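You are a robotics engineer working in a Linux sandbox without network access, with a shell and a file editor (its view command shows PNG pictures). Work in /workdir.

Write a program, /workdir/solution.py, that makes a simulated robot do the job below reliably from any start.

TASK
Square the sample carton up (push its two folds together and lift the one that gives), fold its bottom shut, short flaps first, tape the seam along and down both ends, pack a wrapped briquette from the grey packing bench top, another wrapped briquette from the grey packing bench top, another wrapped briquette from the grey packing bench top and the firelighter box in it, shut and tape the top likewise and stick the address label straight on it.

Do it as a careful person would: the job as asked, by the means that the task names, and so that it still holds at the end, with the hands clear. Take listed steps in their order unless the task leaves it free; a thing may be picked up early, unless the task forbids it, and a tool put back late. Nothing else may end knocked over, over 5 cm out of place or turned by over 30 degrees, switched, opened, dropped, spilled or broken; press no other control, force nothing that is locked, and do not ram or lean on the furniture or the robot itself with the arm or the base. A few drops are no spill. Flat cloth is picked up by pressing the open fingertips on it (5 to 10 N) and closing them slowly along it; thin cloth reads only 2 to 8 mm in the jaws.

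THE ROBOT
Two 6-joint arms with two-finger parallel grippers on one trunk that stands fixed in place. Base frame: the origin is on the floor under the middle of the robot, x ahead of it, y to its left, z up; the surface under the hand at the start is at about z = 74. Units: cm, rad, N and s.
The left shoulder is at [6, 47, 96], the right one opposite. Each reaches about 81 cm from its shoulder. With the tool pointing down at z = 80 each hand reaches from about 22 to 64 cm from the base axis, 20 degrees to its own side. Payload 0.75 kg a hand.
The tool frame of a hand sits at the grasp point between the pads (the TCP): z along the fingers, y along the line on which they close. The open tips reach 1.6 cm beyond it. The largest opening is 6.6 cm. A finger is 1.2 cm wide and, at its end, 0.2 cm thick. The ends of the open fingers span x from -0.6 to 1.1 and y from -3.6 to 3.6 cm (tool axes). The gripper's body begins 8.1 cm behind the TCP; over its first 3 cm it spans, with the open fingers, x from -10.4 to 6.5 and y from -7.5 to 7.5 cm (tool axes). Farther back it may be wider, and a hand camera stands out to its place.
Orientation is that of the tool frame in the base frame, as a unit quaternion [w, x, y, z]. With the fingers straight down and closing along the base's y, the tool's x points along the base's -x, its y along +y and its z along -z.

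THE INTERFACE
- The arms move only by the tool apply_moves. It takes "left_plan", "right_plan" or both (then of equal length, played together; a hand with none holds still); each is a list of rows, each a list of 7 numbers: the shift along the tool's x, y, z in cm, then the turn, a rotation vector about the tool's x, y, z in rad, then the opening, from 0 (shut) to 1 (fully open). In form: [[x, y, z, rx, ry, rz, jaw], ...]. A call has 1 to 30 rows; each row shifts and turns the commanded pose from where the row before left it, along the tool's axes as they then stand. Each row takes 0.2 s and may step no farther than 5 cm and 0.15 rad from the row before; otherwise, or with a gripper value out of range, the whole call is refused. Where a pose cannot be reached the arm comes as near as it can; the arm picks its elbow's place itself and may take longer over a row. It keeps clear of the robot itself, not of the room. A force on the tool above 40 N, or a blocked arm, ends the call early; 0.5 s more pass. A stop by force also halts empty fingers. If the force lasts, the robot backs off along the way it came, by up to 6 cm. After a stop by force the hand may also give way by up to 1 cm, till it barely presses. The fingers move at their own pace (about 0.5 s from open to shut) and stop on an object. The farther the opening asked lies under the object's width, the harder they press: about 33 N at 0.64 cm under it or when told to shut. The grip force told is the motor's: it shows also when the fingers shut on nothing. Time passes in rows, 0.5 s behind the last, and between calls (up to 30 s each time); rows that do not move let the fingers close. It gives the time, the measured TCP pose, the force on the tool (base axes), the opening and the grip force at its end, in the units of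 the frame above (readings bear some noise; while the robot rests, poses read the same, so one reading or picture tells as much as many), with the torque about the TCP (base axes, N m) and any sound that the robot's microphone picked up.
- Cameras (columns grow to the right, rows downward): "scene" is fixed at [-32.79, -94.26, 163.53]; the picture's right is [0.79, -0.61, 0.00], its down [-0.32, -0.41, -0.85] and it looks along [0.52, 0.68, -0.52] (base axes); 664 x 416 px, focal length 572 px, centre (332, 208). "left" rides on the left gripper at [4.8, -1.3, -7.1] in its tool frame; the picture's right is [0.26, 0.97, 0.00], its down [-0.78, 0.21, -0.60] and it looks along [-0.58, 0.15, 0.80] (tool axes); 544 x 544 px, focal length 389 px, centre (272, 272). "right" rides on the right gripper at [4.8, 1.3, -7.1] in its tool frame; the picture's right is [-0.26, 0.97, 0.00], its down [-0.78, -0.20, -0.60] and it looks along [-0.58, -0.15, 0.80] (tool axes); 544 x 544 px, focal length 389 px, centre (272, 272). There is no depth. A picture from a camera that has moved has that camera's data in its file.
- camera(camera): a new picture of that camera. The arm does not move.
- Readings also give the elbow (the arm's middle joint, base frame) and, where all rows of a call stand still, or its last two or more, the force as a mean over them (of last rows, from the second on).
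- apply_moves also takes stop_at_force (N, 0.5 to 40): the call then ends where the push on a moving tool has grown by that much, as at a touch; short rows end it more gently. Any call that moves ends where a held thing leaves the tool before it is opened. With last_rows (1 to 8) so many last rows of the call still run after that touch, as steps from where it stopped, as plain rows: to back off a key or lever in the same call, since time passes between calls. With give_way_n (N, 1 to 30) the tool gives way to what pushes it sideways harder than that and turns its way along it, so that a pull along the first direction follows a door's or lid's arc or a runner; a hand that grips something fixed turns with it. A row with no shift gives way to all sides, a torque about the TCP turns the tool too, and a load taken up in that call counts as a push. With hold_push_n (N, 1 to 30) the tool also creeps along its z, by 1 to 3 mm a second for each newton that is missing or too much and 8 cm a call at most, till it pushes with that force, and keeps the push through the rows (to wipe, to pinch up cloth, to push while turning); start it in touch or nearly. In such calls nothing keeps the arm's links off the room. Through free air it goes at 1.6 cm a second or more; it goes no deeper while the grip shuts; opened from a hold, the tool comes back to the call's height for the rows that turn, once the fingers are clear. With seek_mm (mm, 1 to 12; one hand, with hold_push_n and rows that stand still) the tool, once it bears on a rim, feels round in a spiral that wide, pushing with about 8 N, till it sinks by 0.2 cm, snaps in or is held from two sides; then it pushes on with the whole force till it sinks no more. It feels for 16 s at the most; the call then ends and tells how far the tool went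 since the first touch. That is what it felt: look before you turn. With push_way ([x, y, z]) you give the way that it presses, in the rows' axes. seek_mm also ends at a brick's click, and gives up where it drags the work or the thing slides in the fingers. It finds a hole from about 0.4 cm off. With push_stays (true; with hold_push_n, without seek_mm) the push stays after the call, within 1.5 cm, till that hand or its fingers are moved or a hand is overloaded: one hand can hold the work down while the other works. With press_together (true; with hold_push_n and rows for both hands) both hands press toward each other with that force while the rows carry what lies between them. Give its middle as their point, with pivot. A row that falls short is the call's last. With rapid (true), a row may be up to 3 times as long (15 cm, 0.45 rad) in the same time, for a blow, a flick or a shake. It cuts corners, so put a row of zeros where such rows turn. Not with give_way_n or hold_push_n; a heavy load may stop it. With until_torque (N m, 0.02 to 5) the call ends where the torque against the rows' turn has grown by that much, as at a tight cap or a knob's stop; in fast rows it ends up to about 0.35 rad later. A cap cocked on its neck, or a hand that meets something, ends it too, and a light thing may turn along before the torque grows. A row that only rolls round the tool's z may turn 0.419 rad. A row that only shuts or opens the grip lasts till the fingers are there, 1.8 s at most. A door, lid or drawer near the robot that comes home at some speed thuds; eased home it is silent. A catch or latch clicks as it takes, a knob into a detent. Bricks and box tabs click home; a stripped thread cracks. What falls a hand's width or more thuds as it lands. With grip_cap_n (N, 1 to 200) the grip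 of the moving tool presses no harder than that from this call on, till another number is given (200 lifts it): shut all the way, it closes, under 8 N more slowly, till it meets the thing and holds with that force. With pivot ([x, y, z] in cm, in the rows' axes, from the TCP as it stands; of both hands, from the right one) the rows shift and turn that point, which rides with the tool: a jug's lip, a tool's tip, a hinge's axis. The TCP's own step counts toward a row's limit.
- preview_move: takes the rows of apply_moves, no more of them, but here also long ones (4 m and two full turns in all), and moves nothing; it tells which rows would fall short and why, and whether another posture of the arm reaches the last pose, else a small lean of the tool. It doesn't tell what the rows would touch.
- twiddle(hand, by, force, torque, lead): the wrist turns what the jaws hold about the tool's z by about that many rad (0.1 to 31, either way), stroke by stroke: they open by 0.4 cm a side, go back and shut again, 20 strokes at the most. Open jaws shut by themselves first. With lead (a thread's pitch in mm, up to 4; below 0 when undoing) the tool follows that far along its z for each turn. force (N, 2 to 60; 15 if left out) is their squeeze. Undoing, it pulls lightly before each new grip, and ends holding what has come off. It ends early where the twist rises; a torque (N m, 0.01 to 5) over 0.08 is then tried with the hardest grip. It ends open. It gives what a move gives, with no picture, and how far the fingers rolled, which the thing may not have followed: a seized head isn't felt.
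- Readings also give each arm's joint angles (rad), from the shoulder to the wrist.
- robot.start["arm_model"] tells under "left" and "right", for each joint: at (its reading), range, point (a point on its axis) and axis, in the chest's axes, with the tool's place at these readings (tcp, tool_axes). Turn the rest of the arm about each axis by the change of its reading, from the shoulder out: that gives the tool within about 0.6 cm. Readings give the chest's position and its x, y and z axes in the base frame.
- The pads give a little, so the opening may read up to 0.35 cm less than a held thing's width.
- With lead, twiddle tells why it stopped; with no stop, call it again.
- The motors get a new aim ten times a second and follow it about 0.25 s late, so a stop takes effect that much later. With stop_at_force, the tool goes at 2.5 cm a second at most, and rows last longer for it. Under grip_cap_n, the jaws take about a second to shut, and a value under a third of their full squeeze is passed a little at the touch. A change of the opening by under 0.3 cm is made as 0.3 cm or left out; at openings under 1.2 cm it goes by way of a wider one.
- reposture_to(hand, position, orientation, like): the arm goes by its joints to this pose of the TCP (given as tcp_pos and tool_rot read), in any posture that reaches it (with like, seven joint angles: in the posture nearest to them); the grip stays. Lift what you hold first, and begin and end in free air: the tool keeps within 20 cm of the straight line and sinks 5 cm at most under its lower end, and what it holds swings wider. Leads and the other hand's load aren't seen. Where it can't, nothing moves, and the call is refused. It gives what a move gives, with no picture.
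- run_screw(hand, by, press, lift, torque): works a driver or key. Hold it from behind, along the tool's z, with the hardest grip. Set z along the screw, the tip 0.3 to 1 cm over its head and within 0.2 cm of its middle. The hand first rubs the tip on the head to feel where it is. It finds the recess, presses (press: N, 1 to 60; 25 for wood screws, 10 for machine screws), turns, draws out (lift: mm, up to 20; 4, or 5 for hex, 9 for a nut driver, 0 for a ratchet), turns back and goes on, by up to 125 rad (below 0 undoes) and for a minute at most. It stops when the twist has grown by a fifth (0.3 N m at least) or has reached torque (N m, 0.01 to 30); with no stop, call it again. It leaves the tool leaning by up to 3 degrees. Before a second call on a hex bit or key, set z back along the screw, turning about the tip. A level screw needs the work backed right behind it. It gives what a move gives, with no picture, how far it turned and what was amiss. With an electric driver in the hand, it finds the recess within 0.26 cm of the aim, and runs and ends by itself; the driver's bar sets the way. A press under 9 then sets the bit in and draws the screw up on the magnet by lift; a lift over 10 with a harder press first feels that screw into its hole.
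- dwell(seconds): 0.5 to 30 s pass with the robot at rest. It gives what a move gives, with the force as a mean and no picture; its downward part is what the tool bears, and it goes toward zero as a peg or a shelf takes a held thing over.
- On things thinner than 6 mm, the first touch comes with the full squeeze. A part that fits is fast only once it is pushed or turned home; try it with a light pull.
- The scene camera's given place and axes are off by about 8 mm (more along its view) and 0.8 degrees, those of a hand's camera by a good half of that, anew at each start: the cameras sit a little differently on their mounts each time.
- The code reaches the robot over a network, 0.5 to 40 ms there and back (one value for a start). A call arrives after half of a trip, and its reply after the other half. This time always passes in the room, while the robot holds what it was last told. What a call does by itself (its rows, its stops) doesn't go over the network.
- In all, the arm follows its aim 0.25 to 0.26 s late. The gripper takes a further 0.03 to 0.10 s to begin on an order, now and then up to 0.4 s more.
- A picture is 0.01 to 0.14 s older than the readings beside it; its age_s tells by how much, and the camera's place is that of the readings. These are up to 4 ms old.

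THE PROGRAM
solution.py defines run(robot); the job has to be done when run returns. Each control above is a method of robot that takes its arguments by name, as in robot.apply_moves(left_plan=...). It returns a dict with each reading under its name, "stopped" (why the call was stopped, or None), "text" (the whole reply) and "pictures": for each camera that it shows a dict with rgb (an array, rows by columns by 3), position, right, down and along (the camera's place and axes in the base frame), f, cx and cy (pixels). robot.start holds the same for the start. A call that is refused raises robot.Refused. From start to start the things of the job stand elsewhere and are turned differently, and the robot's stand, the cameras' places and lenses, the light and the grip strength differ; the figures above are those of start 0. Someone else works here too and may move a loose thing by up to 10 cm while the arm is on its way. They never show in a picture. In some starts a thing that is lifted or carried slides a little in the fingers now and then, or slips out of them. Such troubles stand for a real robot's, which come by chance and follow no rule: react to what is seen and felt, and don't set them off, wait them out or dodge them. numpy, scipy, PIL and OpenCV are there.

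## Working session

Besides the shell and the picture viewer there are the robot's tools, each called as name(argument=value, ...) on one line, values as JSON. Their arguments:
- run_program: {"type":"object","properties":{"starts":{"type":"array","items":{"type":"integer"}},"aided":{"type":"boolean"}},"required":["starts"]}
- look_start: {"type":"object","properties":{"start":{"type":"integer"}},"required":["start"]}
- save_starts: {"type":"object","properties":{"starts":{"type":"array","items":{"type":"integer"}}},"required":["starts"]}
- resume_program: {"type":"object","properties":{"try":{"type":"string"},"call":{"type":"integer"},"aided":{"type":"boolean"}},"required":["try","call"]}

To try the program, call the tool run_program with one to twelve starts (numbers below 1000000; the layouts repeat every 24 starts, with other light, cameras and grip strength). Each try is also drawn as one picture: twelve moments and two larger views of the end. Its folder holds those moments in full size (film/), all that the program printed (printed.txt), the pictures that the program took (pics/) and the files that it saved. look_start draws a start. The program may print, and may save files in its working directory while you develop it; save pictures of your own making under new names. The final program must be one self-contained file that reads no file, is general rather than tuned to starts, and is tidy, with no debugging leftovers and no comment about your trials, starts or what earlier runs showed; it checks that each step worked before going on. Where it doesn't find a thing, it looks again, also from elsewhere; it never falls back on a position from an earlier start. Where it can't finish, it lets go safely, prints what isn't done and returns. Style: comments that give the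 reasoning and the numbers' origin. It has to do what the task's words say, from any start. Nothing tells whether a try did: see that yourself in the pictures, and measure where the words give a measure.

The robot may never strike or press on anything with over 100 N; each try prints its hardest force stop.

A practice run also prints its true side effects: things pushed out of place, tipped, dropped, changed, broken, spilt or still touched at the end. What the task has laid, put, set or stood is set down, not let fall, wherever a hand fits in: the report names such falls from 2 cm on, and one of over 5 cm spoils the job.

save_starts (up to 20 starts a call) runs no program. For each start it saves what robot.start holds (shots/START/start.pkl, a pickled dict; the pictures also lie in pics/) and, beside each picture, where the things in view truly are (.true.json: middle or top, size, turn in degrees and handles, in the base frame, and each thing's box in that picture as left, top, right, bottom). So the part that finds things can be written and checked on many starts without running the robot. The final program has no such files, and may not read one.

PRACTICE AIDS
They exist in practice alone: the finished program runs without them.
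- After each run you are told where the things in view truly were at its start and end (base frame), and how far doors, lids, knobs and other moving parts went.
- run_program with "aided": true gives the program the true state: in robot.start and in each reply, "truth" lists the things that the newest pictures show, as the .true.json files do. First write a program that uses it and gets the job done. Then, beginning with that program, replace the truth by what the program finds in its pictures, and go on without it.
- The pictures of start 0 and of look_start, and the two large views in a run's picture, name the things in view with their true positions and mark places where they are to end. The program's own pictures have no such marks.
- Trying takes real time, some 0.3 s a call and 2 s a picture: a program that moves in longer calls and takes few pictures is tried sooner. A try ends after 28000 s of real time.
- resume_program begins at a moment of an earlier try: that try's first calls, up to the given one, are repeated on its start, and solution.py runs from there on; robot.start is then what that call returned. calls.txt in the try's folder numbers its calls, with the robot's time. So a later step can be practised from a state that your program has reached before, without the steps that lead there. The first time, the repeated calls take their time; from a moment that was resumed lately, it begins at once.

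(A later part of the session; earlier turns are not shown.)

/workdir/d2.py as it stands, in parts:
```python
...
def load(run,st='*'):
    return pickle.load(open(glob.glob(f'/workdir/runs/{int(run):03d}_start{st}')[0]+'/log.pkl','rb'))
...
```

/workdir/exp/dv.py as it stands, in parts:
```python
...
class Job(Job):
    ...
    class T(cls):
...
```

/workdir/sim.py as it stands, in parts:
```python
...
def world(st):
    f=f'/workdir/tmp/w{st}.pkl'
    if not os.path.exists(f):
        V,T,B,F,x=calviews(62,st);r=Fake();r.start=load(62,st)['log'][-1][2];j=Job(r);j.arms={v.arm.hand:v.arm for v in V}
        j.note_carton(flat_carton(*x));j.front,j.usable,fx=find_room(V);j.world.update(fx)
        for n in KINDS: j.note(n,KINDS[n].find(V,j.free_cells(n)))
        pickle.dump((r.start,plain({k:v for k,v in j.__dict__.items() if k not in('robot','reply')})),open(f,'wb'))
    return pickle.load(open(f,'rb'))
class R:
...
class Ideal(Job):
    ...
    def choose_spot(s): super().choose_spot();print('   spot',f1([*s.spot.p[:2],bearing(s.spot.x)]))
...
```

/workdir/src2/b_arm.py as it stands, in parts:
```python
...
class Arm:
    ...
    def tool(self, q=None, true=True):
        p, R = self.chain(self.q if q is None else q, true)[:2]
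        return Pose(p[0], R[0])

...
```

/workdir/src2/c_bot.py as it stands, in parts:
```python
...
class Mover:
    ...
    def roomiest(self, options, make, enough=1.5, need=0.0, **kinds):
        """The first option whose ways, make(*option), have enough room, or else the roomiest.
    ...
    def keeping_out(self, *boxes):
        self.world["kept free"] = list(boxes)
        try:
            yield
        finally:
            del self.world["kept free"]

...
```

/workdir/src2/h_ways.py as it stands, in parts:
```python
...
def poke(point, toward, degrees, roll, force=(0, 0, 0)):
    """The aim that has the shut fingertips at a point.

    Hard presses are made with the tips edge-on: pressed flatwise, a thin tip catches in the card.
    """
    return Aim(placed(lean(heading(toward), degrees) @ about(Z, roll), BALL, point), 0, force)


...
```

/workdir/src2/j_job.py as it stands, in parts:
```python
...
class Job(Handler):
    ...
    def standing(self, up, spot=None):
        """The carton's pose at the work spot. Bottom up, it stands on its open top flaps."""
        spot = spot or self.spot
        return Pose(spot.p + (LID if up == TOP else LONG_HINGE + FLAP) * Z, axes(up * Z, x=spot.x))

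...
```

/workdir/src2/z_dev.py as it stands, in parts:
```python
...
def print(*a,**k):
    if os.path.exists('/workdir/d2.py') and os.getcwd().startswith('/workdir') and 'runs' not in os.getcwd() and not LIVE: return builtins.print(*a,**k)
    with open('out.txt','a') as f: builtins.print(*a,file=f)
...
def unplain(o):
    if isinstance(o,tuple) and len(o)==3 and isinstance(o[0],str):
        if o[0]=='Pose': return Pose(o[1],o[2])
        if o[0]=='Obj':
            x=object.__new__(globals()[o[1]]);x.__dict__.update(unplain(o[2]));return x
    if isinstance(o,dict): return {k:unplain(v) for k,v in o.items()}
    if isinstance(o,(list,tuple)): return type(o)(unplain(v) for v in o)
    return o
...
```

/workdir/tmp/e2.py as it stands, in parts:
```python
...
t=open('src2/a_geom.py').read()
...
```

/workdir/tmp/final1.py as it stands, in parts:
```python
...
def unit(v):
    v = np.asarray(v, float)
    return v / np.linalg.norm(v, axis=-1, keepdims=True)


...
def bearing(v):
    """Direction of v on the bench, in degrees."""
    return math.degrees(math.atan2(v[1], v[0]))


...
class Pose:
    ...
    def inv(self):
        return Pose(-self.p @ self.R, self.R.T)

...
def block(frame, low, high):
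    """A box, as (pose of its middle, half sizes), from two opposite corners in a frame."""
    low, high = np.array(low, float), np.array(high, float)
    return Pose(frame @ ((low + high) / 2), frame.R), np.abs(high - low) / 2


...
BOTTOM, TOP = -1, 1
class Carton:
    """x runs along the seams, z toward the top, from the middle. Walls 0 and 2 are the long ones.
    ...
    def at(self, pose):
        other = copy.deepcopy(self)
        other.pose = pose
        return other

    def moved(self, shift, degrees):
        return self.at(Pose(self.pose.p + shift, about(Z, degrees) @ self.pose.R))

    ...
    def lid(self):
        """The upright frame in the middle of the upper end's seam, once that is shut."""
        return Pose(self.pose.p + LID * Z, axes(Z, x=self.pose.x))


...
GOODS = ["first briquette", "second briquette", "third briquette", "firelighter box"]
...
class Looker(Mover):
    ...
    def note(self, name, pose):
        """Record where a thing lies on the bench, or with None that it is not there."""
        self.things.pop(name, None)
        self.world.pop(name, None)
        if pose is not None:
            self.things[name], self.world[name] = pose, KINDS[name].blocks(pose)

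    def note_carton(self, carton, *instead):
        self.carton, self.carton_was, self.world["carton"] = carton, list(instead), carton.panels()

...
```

```bash
cd /workdir && (./py rp.py 105:198 686 687 | tail -22; ./py rp.py 105:210 281 282| tail -19; ./py rp.py 97:153 312 312 | head -8; ./py rp.py 99:174 380 380 | head -10; ./py rp.py 97:165 319 319; ./py rp.py 105:209 255 255) 2>&1 | cut -c1-120
```

```text
   7 [43 35 111] down [1.0 0.2 0.0] carton 9.8 [-0.1 -0.3 2.4 -1.1 -0.9 1.1]
   9 [41 31 111] down [1.0 -0.1 0.0] carton 9.8 [0.0 -0.3 2.4 -1.1 -0.9 0.8]
   11 [40 28 111] down [1.0 -0.3 0.0] carton 10.3 [0.1 -0.3 2.4 -1.1 -1.0 0.6]
   13 [37 25 111] down [0.9 -0.5 -0.0] carton 12.0 [0.2 -0.3 2.4 -1.1 -1.0 0.4]
   15 [36 22 111] down [0.8 -0.6 -0.0] carton 12.8 [0.3 -0.3 2.4 -1.1 -1.0 0.3]
   17 [38 23 111] down [0.7 -0.7 0.0] carton 13.3 [0.3 -0.3 2.4 -1.1 -0.9 0.1]
   19 [42 25 112] down [0.6 -0.8 0.1] carton 14.3 [0.3 -0.3 2.3 -1.1 -0.7 -0.1]
   21 [45 26 112] down [0.4 -0.9 0.1] carton 16.5 [0.3 -0.3 2.3 -1.0 -0.6 -0.3]
   23 [47 28 112] down [0.2 -1.0 0.1] room 15.0 [0.2 -0.2 2.2 -1.0 -0.5 -0.5]
   25 [49 31 112] down [0.1 -1.0 0.2] room 14.1 [0.2 -0.2 2.2 -0.9 -0.3 -0.7]
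   27 [51 33 111] down [-0.1 -1.0 0.2] room 13.7 [0.2 -0.2 2.1 -0.9 -0.2 -0.9]
   29 [52 35 111] down [-0.3 -0.9 0.3] room 12.8 [0.2 -0.2 2.1 -0.8 -0.0 -1.1]
   31 [53 37 111] down [-0.5 -0.8 0.4] room 12.2 [0.2 -0.2 2.0 -0.8 0.1 -1.3]
   33 [54 39 110] down [-0.6 -0.7 0.4] room 10.7 [0.2 -0.1 2.0 -0.7 0.3 -1.5]
   35 [54 41 109] down [-0.7 -0.5 0.5] room 9.3 [0.2 -0.1 1.9 -0.7 0.4 -1.7]
   37 [53 42 108] down [-0.7 -0.5 0.6] room 9.0 [0.2 -0.1 1.9 -0.6 0.5 -1.8]
   39 [51 42 101] down [-0.6 -0.3 0.7] room 8.6 [0.2 -0.1 2.0 -0.5 0.5 -2.0]
   41 [48 43 95] down [-0.5 -0.2 0.9] room 8.7 [0.2 -0.0 2.1 -0.3 0.6 -2.2]
   43 [44 42 90] down [-0.3 -0.1 0.9] carton 6.6 [0.2 0.1 2.1 -0.2 0.7 -2.4]
   45 [39 42 86] down [-0.1 -0.0 1.0] carton 5.4 [0.2 0.1 2.2 -0.0 0.8 -2.6]
  !! #687  < wrapped return_gun put follow begin travel play play>
Trying to put the tape gun back: stopped in row 11 (left hand): the held thing left the tool; the commanded pose is now 
   21 [52 40 110] down [0.4 -0.9 0.3] room 10.7 [-0.1 -0.2 2.1 -1.5 -0.5 0.2]
   23 [52 41 108] down [0.2 -0.9 0.3] room 9.0 [-0.0 -0.2 2.1 -1.5 -0.4 -0.0]
   25 [52 42 107] down [-0.0 -0.9 0.4] room 8.3 [-0.0 -0.2 2.2 -1.5 -0.3 -0.3]
   27 [52 44 105] down [-0.2 -0.9 0.4] room 8.5 [-0.0 -0.2 2.2 -1.4 -0.2 -0.5]
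   29 [52 45 103] down [-0.4 -0.8 0.5] room 9.7 [0.0 -0.1 2.2 -1.4 -0.1 -0.7]
   31 [51 46 101] down [-0.6 -0.6 0.5] room 8.9 [0.0 -0.1 2.2 -1.4 0.0 -1.0]
   33 [50 47 100] down [-0.7 -0.4 0.5] room 8.7 [0.1 -0.1 2.3 -1.4 0.1 -1.2]
   35 [50 48 99] down [-0.7 -0.4 0.6] room 8.2 [0.1 -0.1 2.3 -1.3 0.2 -1.3]
   37 [48 49 99] down [-0.7 -0.4 0.6] room 6.3 [0.0 -0.2 2.3 -1.0 0.2 -1.5]
   39 [47 50 98] down [-0.6 -0.4 0.7] room 5.1 [0.0 -0.2 2.3 -0.8 0.3 -1.7]
   41 [45 50 97] down [-0.5 -0.4 0.7] room 4.7 [-0.0 -0.2 2.3 -0.5 0.3 -1.9]
   43 [44 49 96] down [-0.4 -0.5 0.8] room 5.2 [-0.0 -0.2 2.3 -0.2 0.4 -2.1]
   45 [43 49 95] down [-0.4 -0.4 0.8] room 5.7 [-0.0 -0.2 2.3 -0.2 0.4 -2.1]
   47 [41 48 92] down [-0.4 -0.3 0.9] carton 5.6 [0.0 -0.2 2.4 -0.1 0.5 -2.3]
   49 [39 47 89] down [-0.3 -0.2 0.9] carton 6.6 [0.0 -0.1 2.4 -0.1 0.5 -2.5]
   51 [36 46 87] down [-0.2 -0.1 1.0] robot 7.9 [0.1 -0.1 2.4 -0.1 0.6 -2.7]
   53 [33 45 85] down [-0.1 -0.0 1.0] robot 4.2 [0.1 -0.1 2.4 -0.0 0.7 -2.8]
  !! #282  < wrapped return_gun put follow begin travel play play>
Trying to put the tape gun back: stopped in row 7 (left hand): the held thing left the tool; the commanded pose is now t
   in hand [0.4 0.9 -0.2] [-0.0 0.2 2.9]
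call 312 29 rows
   1 [44 55 118] down [0.6 0.8 0.0] carton 12.8 [-0.6 -0.4 2.2 -1.4 -1.0 2.1]
   3 [45 56 120] down [0.5 0.9 -0.1] carton 16.8 [-0.6 -0.4 2.2 -1.2 -0.9 2.2]
   5 [46 58 123] down [0.3 0.9 -0.1] room 15.2 [-0.6 -0.4 2.1 -1.1 -0.8 2.3]
   7 [46 59 125] down [0.1 1.0 -0.2] room 13.1 [-0.5 -0.4 2.1 -0.9 -0.6 2.4]
   9 [46 61 127] down [-0.1 1.0 -0.2] room 11.7 [-0.5 -0.4 2.1 -0.8 -0.5 2.5]
   11 [47 62 128] down [-0.3 0.9 -0.2] room 11.0 [-0.5 -0.4 2.0 -0.7 -0.4 2.6]
   in hand [-0.6 1.2 0.2] [0.0 -0.3 4.2]
  !! #329  < wrapped tape>
Trying to tape the bottom: the tape is not all along the seam and down both ends.
   in hand [0.5 0.8 0.3] [0.0 -0.7 2.6]
call 380 68 rows
   1 [45 46 118] down [0.7 0.7 0.0] room 9.7 [-0.3 -0.4 2.2 -1.4 -0.8 2.1]
   3 [47 46 117] down [0.9 0.5 0.1] room 11.5 [-0.3 -0.4 2.2 -1.3 -0.7 1.8]
   5 [48 46 117] down [1.0 0.3 0.1] room 13.7 [-0.3 -0.3 2.2 -1.3 -0.6 1.6]
   7 [49 46 118] down [1.0 0.2 0.1] room 14.3 [-0.2 -0.3 2.1 -1.3 -0.6 1.5]
   9 [51 46 123] down [1.0 0.0 -0.0] room 12.4 [-0.2 -0.3 2.0 -1.2 -0.4 1.2]
   in hand [0.5 0.8 0.0] [0.0 -0.2 2.7]
call 319 24 rows
   1 [48 50 117] down [0.6 0.8 0.0] carton 13.1 [-0.4 -0.3 2.2 -1.4 -0.9 2.1]
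   3 [51 54 117] down [0.5 0.8 0.0] carton 17.1 [-0.4 -0.2 2.1 -1.3 -0.7 2.1]
   5 [53 59 116] down [0.4 0.9 0.1] carton 20.9 [-0.4 -0.1 2.0 -1.2 -0.6 2.2]
   7 [55 63 114] down [0.3 0.9 0.1] room 18.4 [-0.4 -0.1 2.0 -1.0 -0.4 2.2]
   9 [56 67 111] down [0.2 1.0 0.2] room 14.3 [-0.4 0.0 1.9 -0.9 -0.2 2.2]
   11 [56 71 108] down [0.0 0.9 0.3] room 11.3 [-0.4 0.1 1.9 -0.8 -0.0 2.3]
   13 [56 73 104] down [-0.1 0.9 0.5] room 9.8 [-0.4 0.2 1.8 -0.7 0.2 2.3]
   15 [55 74 99] down [-0.1 0.8 0.6] room 9.6 [-0.4 0.2 1.7 -0.5 0.3 2.4]
   17 [54 74 95] down [-0.2 0.6 0.8] leaflet 8.1 [-0.4 0.3 1.7 -0.4 0.5 2.4]
   19 [53 73 91] down [-0.2 0.4 0.9] leaflet 6.5 [-0.4 0.4 1.6 -0.3 0.7 2.4]
   21 [52 71 88] down [-0.1 0.2 1.0] leaflet 5.2 [-0.4 0.5 1.5 -0.2 0.9 2.5]
   23 [51 68 85] down [-0.1 0.0 1.0] leaflet 4.4 [-0.4 0.5 1.5 -0.0 1.0 2.5]
  !! #319  < wrapped return_gun put follow begin travel play play>
Trying to put the tape gun back: stopped in row 24 (left hand): the held thing left the tool; the commanded pose is now 
  !! #153  < wrapped fold_short>
Trying to fold the bottom's short flaps: a short flap has stayed up.
  !! #182  < wrapped fold_short>
Trying to fold the bottom's short flaps: a short flap has stayed up.
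  !! #211  < wrapped fold_short>
Trying to fold the bottom's short flaps: a short flap has stayed up.
  !! #240  < wrapped fold_short>
Trying to fold the bottom's short flaps: a short flap has stayed up.
Traceback (most recent call last):
  File "/workdir/rp.py", line 30, in <module>
    for st in j.steps()[j.k:]: j.attempt(*st)
                               ~~~~~~~~~^^^^^
  File "s", line 2640, in attempt
  File "s", line 2484, in attempt
  File "s", line 2638, in wrapped
  File "s", line 2082, in fold_long
  File "s", line 1970, in stand
  File "s", line 2643, in see_carton
  File "s", line 1357, in see_carton
  File "s", line 1253, in look
  File "s", line 650, in wait
  File "/workdir/rp.py", line 16, in any
    return rep[s.n]
           ~~~^^^^^
KeyError: 245
```

```bash
cd /workdir && cat > tmp/gs3.py <<'E'
exec(open('/workdir/d2.py').read())
for run in sys.argv[1:]:
  for d in sorted(glob.glob(f'/workdir/runs/{run}_start*')):
    st=d.split('start')[1];L=load(run,st);o='';last=-9
    for p in L['pics']:
        S=L['states'][p['n']];h=S.get('held',{}).get('left');T=[t for t in p['truth'] or [] if t['name']=='red tape gun']
        if h and h[0]=='tape gun' and T and p['n']>last+4:
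            last=p['n'];A=unplain(S['arms'])['left'];W=A.tool(np.delete(p['read']['left_joint angles'],2));a,b=W.inv()@T[0]['handles'][0],W.inv()@T[0]['centre']
            u=unit(b-a);at=a-u*a[0]/u[0]
            o+=f" #{p['n']} x{a[0]:.1f} z{at[2]:.1f} {np.degrees(np.arcsin(u[2])):.0f}° |"
    print(st,o)
E
./py tmp/gs3.py 105; sed -n 1,40p runs/105_start209/out.txt | cut -c1-200
```

```text
192  #262 x-6.3 z1.4 3° | #283 x-6.1 z1.3 2° | #344 x-6.5 z1.5 4° |
198  #239 x-6.2 z1.2 3° | #259 x-6.1 z1.2 1° | #268 x-6.2 z1.3 2° | #631 x-5.8 z1.1 4° | #651 x-6.0 z1.0 3° | #660 x-5.8 z1.1 4° |
201  #263 x-6.1 z1.8 3° | #284 x-6.0 z1.8 2° | #293 x-6.1 z1.8 3° | #633 x-6.1 z1.8 3° | #653 x-6.0 z1.8 3° | #662 x-6.1 z1.8 4° |
204  #241 x-5.6 z1.2 3° | #262 x-5.5 z1.4 2° | #271 x-5.6 z1.2 2° | #645 x-5.8 z1.3 2° | #666 x-5.7 z1.5 2° | #675 x-5.8 z1.3 3° |
205  #229 x-5.6 z0.8 7° | #249 x-5.6 z0.8 6° | #258 x-5.7 z0.8 6° | #618 x-5.7 z0.8 3° | #639 x-5.7 z0.8 4° | #648 x-5.7 z0.8 4° |
206  #234 x-5.6 z1.3 8° | #255 x-5.6 z1.5 7° | #264 x-5.6 z1.3 7° | #687 x-5.4 z1.3 4° | #707 x-5.3 z1.4 3° | #713 x-5.3 z1.5 3° | #719 x-5.4 z1.3 3° |
207  #239 x-5.7 z0.3 3° | #260 x-5.6 z0.2 1° | #269 x-5.7 z0.3 1° | #602 x-5.7 z-0.1 3° | #622 x-5.7 z-0.2 3° | #631 x-5.7 z-0.1 3° |
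208  #240 x-5.9 z0.6 4° | #259 x-6.0 z0.5 3° | #268 x-6.1 z0.5 -4° | #611 x-5.6 z0.1 5° | #631 x-5.6 z-0.0 6° | #640 x-5.6 z0.1 5° |
209 
210  #226 x-6.0 z1.0 2° | #246 x-5.4 z1.2 2° | #255 x-5.5 z1.1 3° | #646 x-6.1 z0.9 3° | #667 x-6.0 z1.0 3° | #676 x-5.9 z1.0 3° |
211  #236 x-6.0 z0.8 5° | #256 x-5.8 z0.7 4° | #265 x-5.9 z0.8 4° | #669 x-5.6 z1.1 18° |
213  #260 x-5.9 z0.6 4° | #281 x-5.9 z0.6 3° | #290 x-5.9 z0.6 3° | #649 x-6.1 z0.8 4° | #670 x-6.2 z0.8 3° | #679 x-6.2 z0.8 4° |
== 0 find the things @0 t=0.0
== 1 make room @73 t=133.7
  #81 carton [38.2 20.8 98.3] 2 [0 0 0 0] sh 0.95 err [0.3 -0.1 -0.1 -0.4] true 2 [nan nan 0 -0]
  #84 tape gun [31.1 47.3 10.6] err [0.4 -0.1 -0.4]
  #105 carton [34.2 22.9 88.2] 2 [0 0 0 0] sh 0.96 err [0.3 -0.0 -0.1 -0.4] true 2 [0 0 0 -0]
== 2 square the carton @105 t=222.9
  #111 carton [34.2 22.8 88.2] 2 [0 0 0 0] sh 0.97 err [0.3 -0.1 -0.0 -0.4] true 2 [nan nan 0 -0]
  #124 carton [34.2 22.5 88.3] 88 [0 0 0 0] sh 0.86 err [0.3 -0.0 -0.1 -0.3] true 88 [0 0 0 -0]
== 3 fold the bottom's short flaps @124 t=266.3
  #130 carton [34.2 22.5 88.3] 88 [0 0 0 0] sh 0.81 err [0.3 -0.0 -0.1 -0.3] true 88 [nan 0 0 -0]
#131 reposture left [ 0.    0.01  0.    0.01 -0.   -0.    0.  ]
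#132 reposture right [ 0.    0.02  0.    0.01 -0.    0.    0.  ]
  #142 carton [36.9 20.1 65.2] 90 [1 2 -1 -1] sh 0.82 err [0.3 -0.0 0.0 0.1] true 91 [0 0 0 -0]
  #153 carton [34.0 15.1 63.5] 87 [0 2 -2 54] sh 0.84 err [0.3 -0.0 0.0 0.1] true 88 [0 2 -1 46]
  !! #153  < wrapped fold_short>
Trying to fold the bottom's short flaps: a short flap has stayed up.
#154 reposture left [ 0.    0.01  0.    0.01 -0.   -0.    0.  ]
#155 reposture right [ 0.    0.02  0.    0.01 -0.    0.    0.  ]
  #161 carton [34.0 15.1 63.6] 87 [2 2 -3 48] sh 0.85 err [0.3 0.0 0.0 0.1] true 88 [0 2 -1 46]
#162 reposture left [ 0.    0.01  0.    0.01 -0.   -0.    0.  ]
#163 reposture right [ 0.    0.01  0.    0.01 -0.    0.    0.  ]
  #172 carton [37.2 20.0 66.7] 89 [2 3 -2 48] sh 0.83 err [0.3 -0.0 0.0 0.2] true 90 [0 2 -1 46]
  #182 carton [34.6 14.7 68.1] 87 [0 3 -2 54] sh 0.85 err [0.3 -0.0 0.0 0.1] true 88 [0 2 -2 47]
  !! #182  < wrapped fold_short>
Trying to fold the bottom's short flaps: a short flap has stayed up.
#183 reposture left [ 0.    0.01  0.    0.01 -0.   -0.    0.  ]
#184 reposture right [ 0.    0.02  0.    0.01 -0.    0.    0.  ]
  #190 carton [34.6 14.7 68.1] 87 [1 3 -3 49] sh 0.85 err [0.3 -0.0 0.0 0.1] true 88 [0 2 -2 47]
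#191 reposture left [ 0.    0.01  0.    0.01 -0.   -0.    0.  ]
#192 reposture right [ 0.    0.02  0.    0.01 -0.    0.    0.  ]
  #201 carton [37.1 20.0 66.5] 89 [1 4 -2 49] sh 0.84 err [0.3 -0.0 0.0 0.1] true 90 [0 2 -2 47]
  #211 carton [34.6 14.6 67.6] 86 [0 3 -2 54] sh 0.84 err [0.3 -0.0 0.0 -0.1] true 88 [0 2 -2 49]
  !! #211  < wrapped fold_short>
Trying to fold the bottom's short flaps: a short flap has stayed up.
#212 reposture left [ 0.    0.01  0.    0.01 -0.   -0.    0.  ]
#213 reposture right [ 0.    0.02  0.    0.01 -0.    0.    0.  ]
  #219 carton [34.5 14.6 67.7] 87 [1 3 -3 51] sh 0.83 err [0.2 -0.0 0.0 0.1] true 88 [0 2 -2 49]
#220 reposture left [ 0.    0.01  0.    0.01 -0.   -0.    0.  ]
#221 reposture right [ 0.    0.02  0.    0.01 -0.    0.    0.  ]
  #230 carton [37.1 20.1 66.1] 90 [2 3 -2 51] sh 0.82 err [0.3 0.0 0.0 0.1] true 90 [0 2 -1 49]
```

```bash
cd /workdir && cat tmp/f1 tmp/f2 | grep -c "####"; cat tmp/f1 tmp/f2 | grep -E "####|FAIL" | paste -sd' ' | sed 's/####/\n/g' | grep FAIL | cut -c1-200; cat tmp/f1 tmp/f2 | grep -E "####|NO ROOM" | uniq | paste -sd' ' | sed 's/####/\n/g' | grep "NO ROOM" | cut -c1-330; cat sim.py
```

```text
200
 seed 59 layout 9 FAIL tape the bottom 
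 seed 95 layout 22 FAIL tape the bottom 
 seed 174 layout 9 FAIL tape the top 
 seed 234 layout 9 FAIL tape the bottom 
 seed 50 layout 0   NO ROOM turn the carton [(15, 5, 10, 0), (15, -5, 40, 90)]  l/21: carton r14 s7 0.9; r/21: joint1 r2 -0.4; carton r9 s7 0.2;   NO ROOM turn the carton [(15, 5, 10, 0), (15, -5, 40, 90)]  l/17: r/17: joint1 r2 -0.4; carton r9 s7 0.2; 
 seed 59 layout 9   NO ROOM hold the carton [-4, 55, 40, 0]  r/10: joint2 r0 -6.1; kept free r0 s19 -3.8;   NO ROOM hold the carton [-4, 55, 40, 0]  r/10: joint2 r0 -6.1; kept free r0 s19 -3.7;   NO ROOM hold the carton [-4, 55, 40, 0]  r/10: joint2 r0 -6.1; kept free r0 s19 -4.0;   NO ROOM hold the carton [-4, 55, 40, 0]  r/10:
 seed 70 layout 22   NO ROOM hold the carton [-8, 32, 57, -25]  r/10: joint2 r0 -2.8; kept free r2 s19 -0.7;   NO ROOM hold the carton [-4, 55, 40, 0]  r/10: joint2 r0 -6.0; kept free r0 s19 -4.6;   NO ROOM hold the carton [-4, 55, 40, 0]  r/10: joint2 r0 -6.0; kept free r0 s19 -4.8;   NO ROOM hold the carton [-4, 55, 40, 0]  r/
 seed 74 layout 9   NO ROOM hold the carton [-4, 55, 40, 0]  r/10: joint2 r0 -6.0; kept free r0 s19 -3.6;   NO ROOM hold the carton [-8, 32, 57, -25]  r/10: joint2 r0 -3.3; kept free r1 s19 -0.7; 
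 seed 75 layout 0   NO ROOM turn the carton [(15, 5, 10, 0), (15, -5, 40, 90)]  l/21: carton r14 s7 0.9; r/21: joint1 r2 -0.2; carton r2 s7 0.2;   NO ROOM turn the carton [(15, 5, 10, 0), (15, -5, 40, 90)]  l/19: r/19: joint1 r2 -0.2; carton r2 s7 0.2; 
 seed 95 layout 22   NO ROOM hold the carton [-4, 55, 40, 0]  r/10: joint2 r0 -6.0; kept free r0 s19 -4.6;   NO ROOM hold the carton [-4, 55, 40, 0]  r/10: joint2 r0 -6.0; kept free r0 s19 -4.5;   NO ROOM hold the carton [-8, 32, 57, -25]  r/10: joint2 r0 -3.1; kept free r1 s19 -0.7;   NO ROOM hold the carton [-4, 55, 40, 0]  r/
 seed 144 layout 21   NO ROOM push the carton aside ['left', 25]  l/14: robot r3 s4 -0.1;   NO ROOM push the carton aside ['left', 25]  l/14: robot r3 s4 -0.6; 
 seed 149 layout 9   NO ROOM hold the carton [-4, 55, 40, 0]  r/10: joint2 r0 -6.1; kept free r0 s19 -3.8;   NO ROOM hold the carton [-4, 55, 40, 0]  r/10: joint2 r0 -6.1; kept free r0 s19 -3.6; 
 seed 150 layout 0   NO ROOM turn the carton [(15, 5, 10, 0), (15, -5, 40, 90)]  l/21: carton r14 s7 0.9; r/21: joint1 r2 -0.5; carton r7 s7 0.2;   NO ROOM turn the carton [(15, 5, 10, 0), (15, -5, 40, 90)]  l/17: r/17: joint1 r2 -0.5; carton r8 s7 0.2; 
 seed 159 layout 9   NO ROOM hold the carton [-4, 55, 40, 0]  r/10: joint2 r0 -6.0; kept free r0 s19 -4.4;   NO ROOM hold the carton [-4, 55, 40, 0]  r/10: joint2 r0 -6.0; kept free r0 s19 -4.0;   NO ROOM hold the carton [-8, 32, 57, -25]  r/10: joint2 r0 -2.9; kept free r1 s19 -0.7; 
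 seed 164 layout 15   NO ROOM hold the carton [-8, 32, 57, -25]  r/10: joint2 r0 -3.5; kept free r2 s19 -0.7;   NO ROOM hold the carton [-4, 55, 40, 0]  r/10: joint2 r0 -5.9; kept free r0 s19 -4.6; 
 seed 174 layout 9   NO ROOM hold the carton [-4, 55, 40, 0]  r/10: joint2 r0 -6.0; kept free r0 s19 -3.7;   NO ROOM hold the carton [-4, 55, 40, 0]  r/10: joint2 r0 -6.0; kept free r0 s19 -4.1;   NO ROOM hold the carton [-4, 55, 40, 0]  r/10: joint2 r0 -6.0; kept free r0 s19 -3.9;   NO ROOM hold the carton [-4, 55, 40, 0]  r/10
 seed 184 layout 9   NO ROOM hold the carton [-4, 55, 40, 0]  r/10: joint2 r0 -6.0; kept free r0 s19 -3.8; 
 seed 199 layout 9   NO ROOM hold the carton [-4, 55, 40, 0]  r/10: joint2 r0 -5.9; kept free r0 s19 -4.0;   NO ROOM hold the carton [-8, 32, 57, -25]  r/10: joint2 r0 -1.9; kept free r0 s19 -0.7;   NO ROOM hold the carton [-8, 32, 57, -25]  r/10: joint2 r0 -2.0; kept free r2 s19 -0.7; 
 seed 200 layout 0   NO ROOM push the carton aside ['left', 25]  l/17: robot r3 s4 -0.2;   NO ROOM push the carton aside ['left', 25]  l/17: robot r3 s4 -0.5; 
 seed 214 layout 15   NO ROOM hold the carton [-8, 32, 57, -25]  r/10: joint2 r0 -2.3; kept free r2 s19 -0.7;   NO ROOM hold the carton [-4, 55, 40, 0]  r/10: joint2 r0 -6.1; kept free r0 s19 -4.4; 
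 seed 224 layout 9   NO ROOM hold the carton [-4, 55, 40, 0]  r/10: joint2 r0 -6.1; kept free r0 s19 -4.4; 
 seed 225 layout 0   NO ROOM turn the carton [(15, 5, 10, 0), (15, -5, 40, 90)]  l/21: carton r14 s7 0.9; r/21: joint1 r2 -0.3; carton r9 s7 0.2;   NO ROOM turn the carton [(15, 5, 10, 0), (15, -5, 40, 90)]  l/17: r/17: joint1 r2 -0.3; carton r7 s7 0.2; 
 seed 234 layout 9   NO ROOM hold the carton [-4, 55, 40, 0]  r/10: joint2 r0 -6.0; kept free r0 s19 -4.5;   NO ROOM hold the carton [-4, 55, 40, 0]  r/10: joint2 r0 -6.0; kept free r0 s19 -4.7;   NO ROOM hold the carton [-4, 55, 40, 0]  r/10: joint2 r0 -6.0; kept free r0 s19 -4.5;   NO ROOM hold the carton [-4, 55, 40, 0]  r/10
# ideal-robot, ideal-perception dry run of the plans: sim.py START...
exec(open('/workdir/d2.py').read())
import os,time
def world(st):
    f=f'/workdir/tmp/w{st}.pkl'
    if not os.path.exists(f):
        V,T,B,F,x=calviews(62,st);r=Fake();r.start=load(62,st)['log'][-1][2];j=Job(r);j.arms={v.arm.hand:v.arm for v in V}
        j.note_carton(flat_carton(*x));j.front,j.usable,fx=find_room(V);j.world.update(fx)
        for n in KINDS: j.note(n,KINDS[n].find(V,j.free_cells(n)))
        pickle.dump((r.start,plain({k:v for k,v in j.__dict__.items() if k not in('robot','reply')})),open(f,'wb'))
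    return pickle.load(open(f,'rb'))
class R:
    class Refused(Exception): pass
    n=0;states={};h=0
    def any(s,**kw):
        o=dict(s.start);o['stopped']=None;s.n+=1;o['left_gripper_force']=33-11*(int(st)%2);s.h=hash((s.h,repr([np.round(np.array(v)+1e-9,3).tolist() for v in kw.values() if not isinstance(v,str)])))
        for h,a in j.arms.items():
            o[h+'_joint angles']=np.insert(a.q,2,0);o[h+'_finger_gap']=KINDS[j.held[h][0]].width if h in j.held else a.gap
            for row in kw.get(h+'_plan',[]): assert np.linalg.norm(row[:3])<=5 and np.linalg.norm(row[3:6])<=.15 and 0<=row[6]<=1,row
        return o
    apply_moves=dwell=reposture_to=any
class Ideal(Job):
    def shoot(s,hand): return type("V",(),dict(mask=lambda *a,**k:0,leave_out_right_of=lambda *a:0))()
    def see(s,name,hand): p=s.things[name].p;s.look(hand,p,p+27*Z+8*unit(s.arms[hand].shoulder-p))
    def see_carton(s): return Looker.see_carton(s)
    def attempt(s,what,step,*a):
        t=time.time()
        try: step(*a)
        except Trouble as e: print('FAIL',what,e,reason(e));return False
        if time.time()-t>8: print('   slow',what,round(time.time()-t))
        return True
    def drag(s,g): a=s.carton.pose;super().drag(g);b=s.carton.pose;print('   drag',fl([*a.p[:2],bearing(a.x)]),fl([*b.p[:2],bearing(b.x)]))
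    def shift(s,n,*a): p=s.things[n].p;super().shift(n,*a);P=s.things[n];print('   shift',n[:5],fl(p[:2]),fl([*P.p[:2],bearing(P.x)]))
    def choose_spot(s): super().choose_spot();print('   spot',f1([*s.spot.p[:2],bearing(s.spot.x)]))
swing_flaps=lambda v,g:g;fit_carton=lambda v,g:(g,1);fit_held_gun=lambda v,t,g:g;taped=lambda *a:True;shows_tape=lambda *a:0
Kind.refine=lambda s,v,p,d:(flat(p,d,s.z),1)
STUCK_LABEL.find=lambda *a:j.carton.lid@flat((0,3),0,0)
ALLWHY=int(os.environ.get('W',0));Ideal.loud=int(os.environ.get('L',0));UPTO=int(os.environ.get('U',99))
for st in sys.argv[1:]:
    print('#### start',st);r=R();r.start,S=world(int(st));j=Ideal(r);j.__dict__.update(unplain(S));j.k=1;main(j);print('END hash',r.h%10**6)
```

```bash
cd /workdir && grep -A1 -E "seed (59|95|164) " tmp/f1 tmp/f2 | grep spot; cat > tmp/hs.py <<'E'
src=open('/workdir/sim.py').read().split("for st in sys.argv")[0];exec(src)
st=33;r=R();r.start,S=world(st);j=Ideal(r);j.__dict__.update(unplain(S));j.choose_spot()
for n in GOODS: j.note(n,None)
for end in (BOTTOM,TOP):
  for dy,db in ((0,0),(1.5,3),(1.5,-4),(3,-4),(3,4)):
    c=Carton(j.standing(end),90).moved(dy*j.spot.x,db);c.flaps[end][:]=90
    if end==TOP: c.flaps[BOTTOM][:]=90
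    j.note_carton(c);lid=c.lid
    def ways(along, turn, degrees, roll, ac):
        toward = bearing(lid.x) + turn
        return {"right": [poke(lid @ (along, ac, up), toward, degrees, roll, -force * Z) for up, force in ((3.5, 0), (.5, 0), (.5, 19))]}
    with j.keeping_out(block(lid, (-24, -3.5, -6), (20, 3.5, 32))):
        o=''
        for opts in (product((-4, -6, -8), (55, 45, 38, 32), (40, 50, 57), (0, 25, -25),[-6.2]),product((-8,-9.5), (45, 38, 32,26), (50, 57), (0, -25,-45),[-6.2]),product((-8,-9.5), (45, 38, 32,26,20), (50, 57,64), (0,25, -25,-45,-70),[-6.2])):
            m,b=j.roomiest(list(opts),ways,9,-9,touch=('carton',));o+=' | %.1f %s'%(m,b)
    print(end,dy,db,o)
E
./py tmp/hs.py
```

```text
   spot [34.0 26.0 72.0]
-1 0 0  | -0.2 (-8, 32, 57, 0, -6.2) | 0.8 (-9.5, 38, 57, 0, -6.2) | 1.2 (-9.5, 38, 64, 0, -6.2)
-1 1.5 3  | -6.1 (-4, 55, 40, 0, -6.2) | -1.2 (-9.5, 26, 57, 0, -6.2) | 0.2 (-9.5, 32, 64, -25, -6.2)
-1 1.5 -4  | -0.2 (-8, 32, 57, 0, -6.2) | 0.9 (-9.5, 38, 57, 0, -6.2) | 1.2 (-9.5, 38, 64, 0, -6.2)
-1 3 -4  | -6.1 (-4, 55, 40, 0, -6.2) | -0.2 (-9.5, 32, 57, 0, -6.2) | 1.0 (-9.5, 38, 64, -25, -6.2)
-1 3 4  | -6.1 (-4, 55, 40, 0, -6.2) | -6.1 (-8, 45, 50, 0, -6.2) | -0.7 (-9.5, 26, 64, -25, -6.2)
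1 0 0  | -0.2 (-8, 32, 57, 0, -6.2) | 0.9 (-9.5, 38, 57, 0, -6.2) | 1.2 (-9.5, 38, 64, 0, -6.2)
1 1.5 3  | -6.1 (-4, 55, 40, 0, -6.2) | -0.2 (-9.5, 32, 57, 0, -6.2) | 0.2 (-9.5, 32, 64, -25, -6.2)
1 1.5 -4  | -0.1 (-8, 38, 57, -25, -6.2) | 0.9 (-9.5, 38, 57, 0, -6.2) | 1.2 (-9.5, 38, 64, 0, -6.2)
1 3 -4  | -0.7 (-8, 32, 57, -25, -6.2) | 0.0 (-9.5, 38, 57, -25, -6.2) | 0.9 (-9.5, 38, 64, -25, -6.2)
1 3 4  | -6.1 (-4, 55, 40, 0, -6.2) | -1.5 (-9.5, 26, 57, -25, -6.2) | -0.7 (-9.5, 26, 64, -25, -6.2)
```

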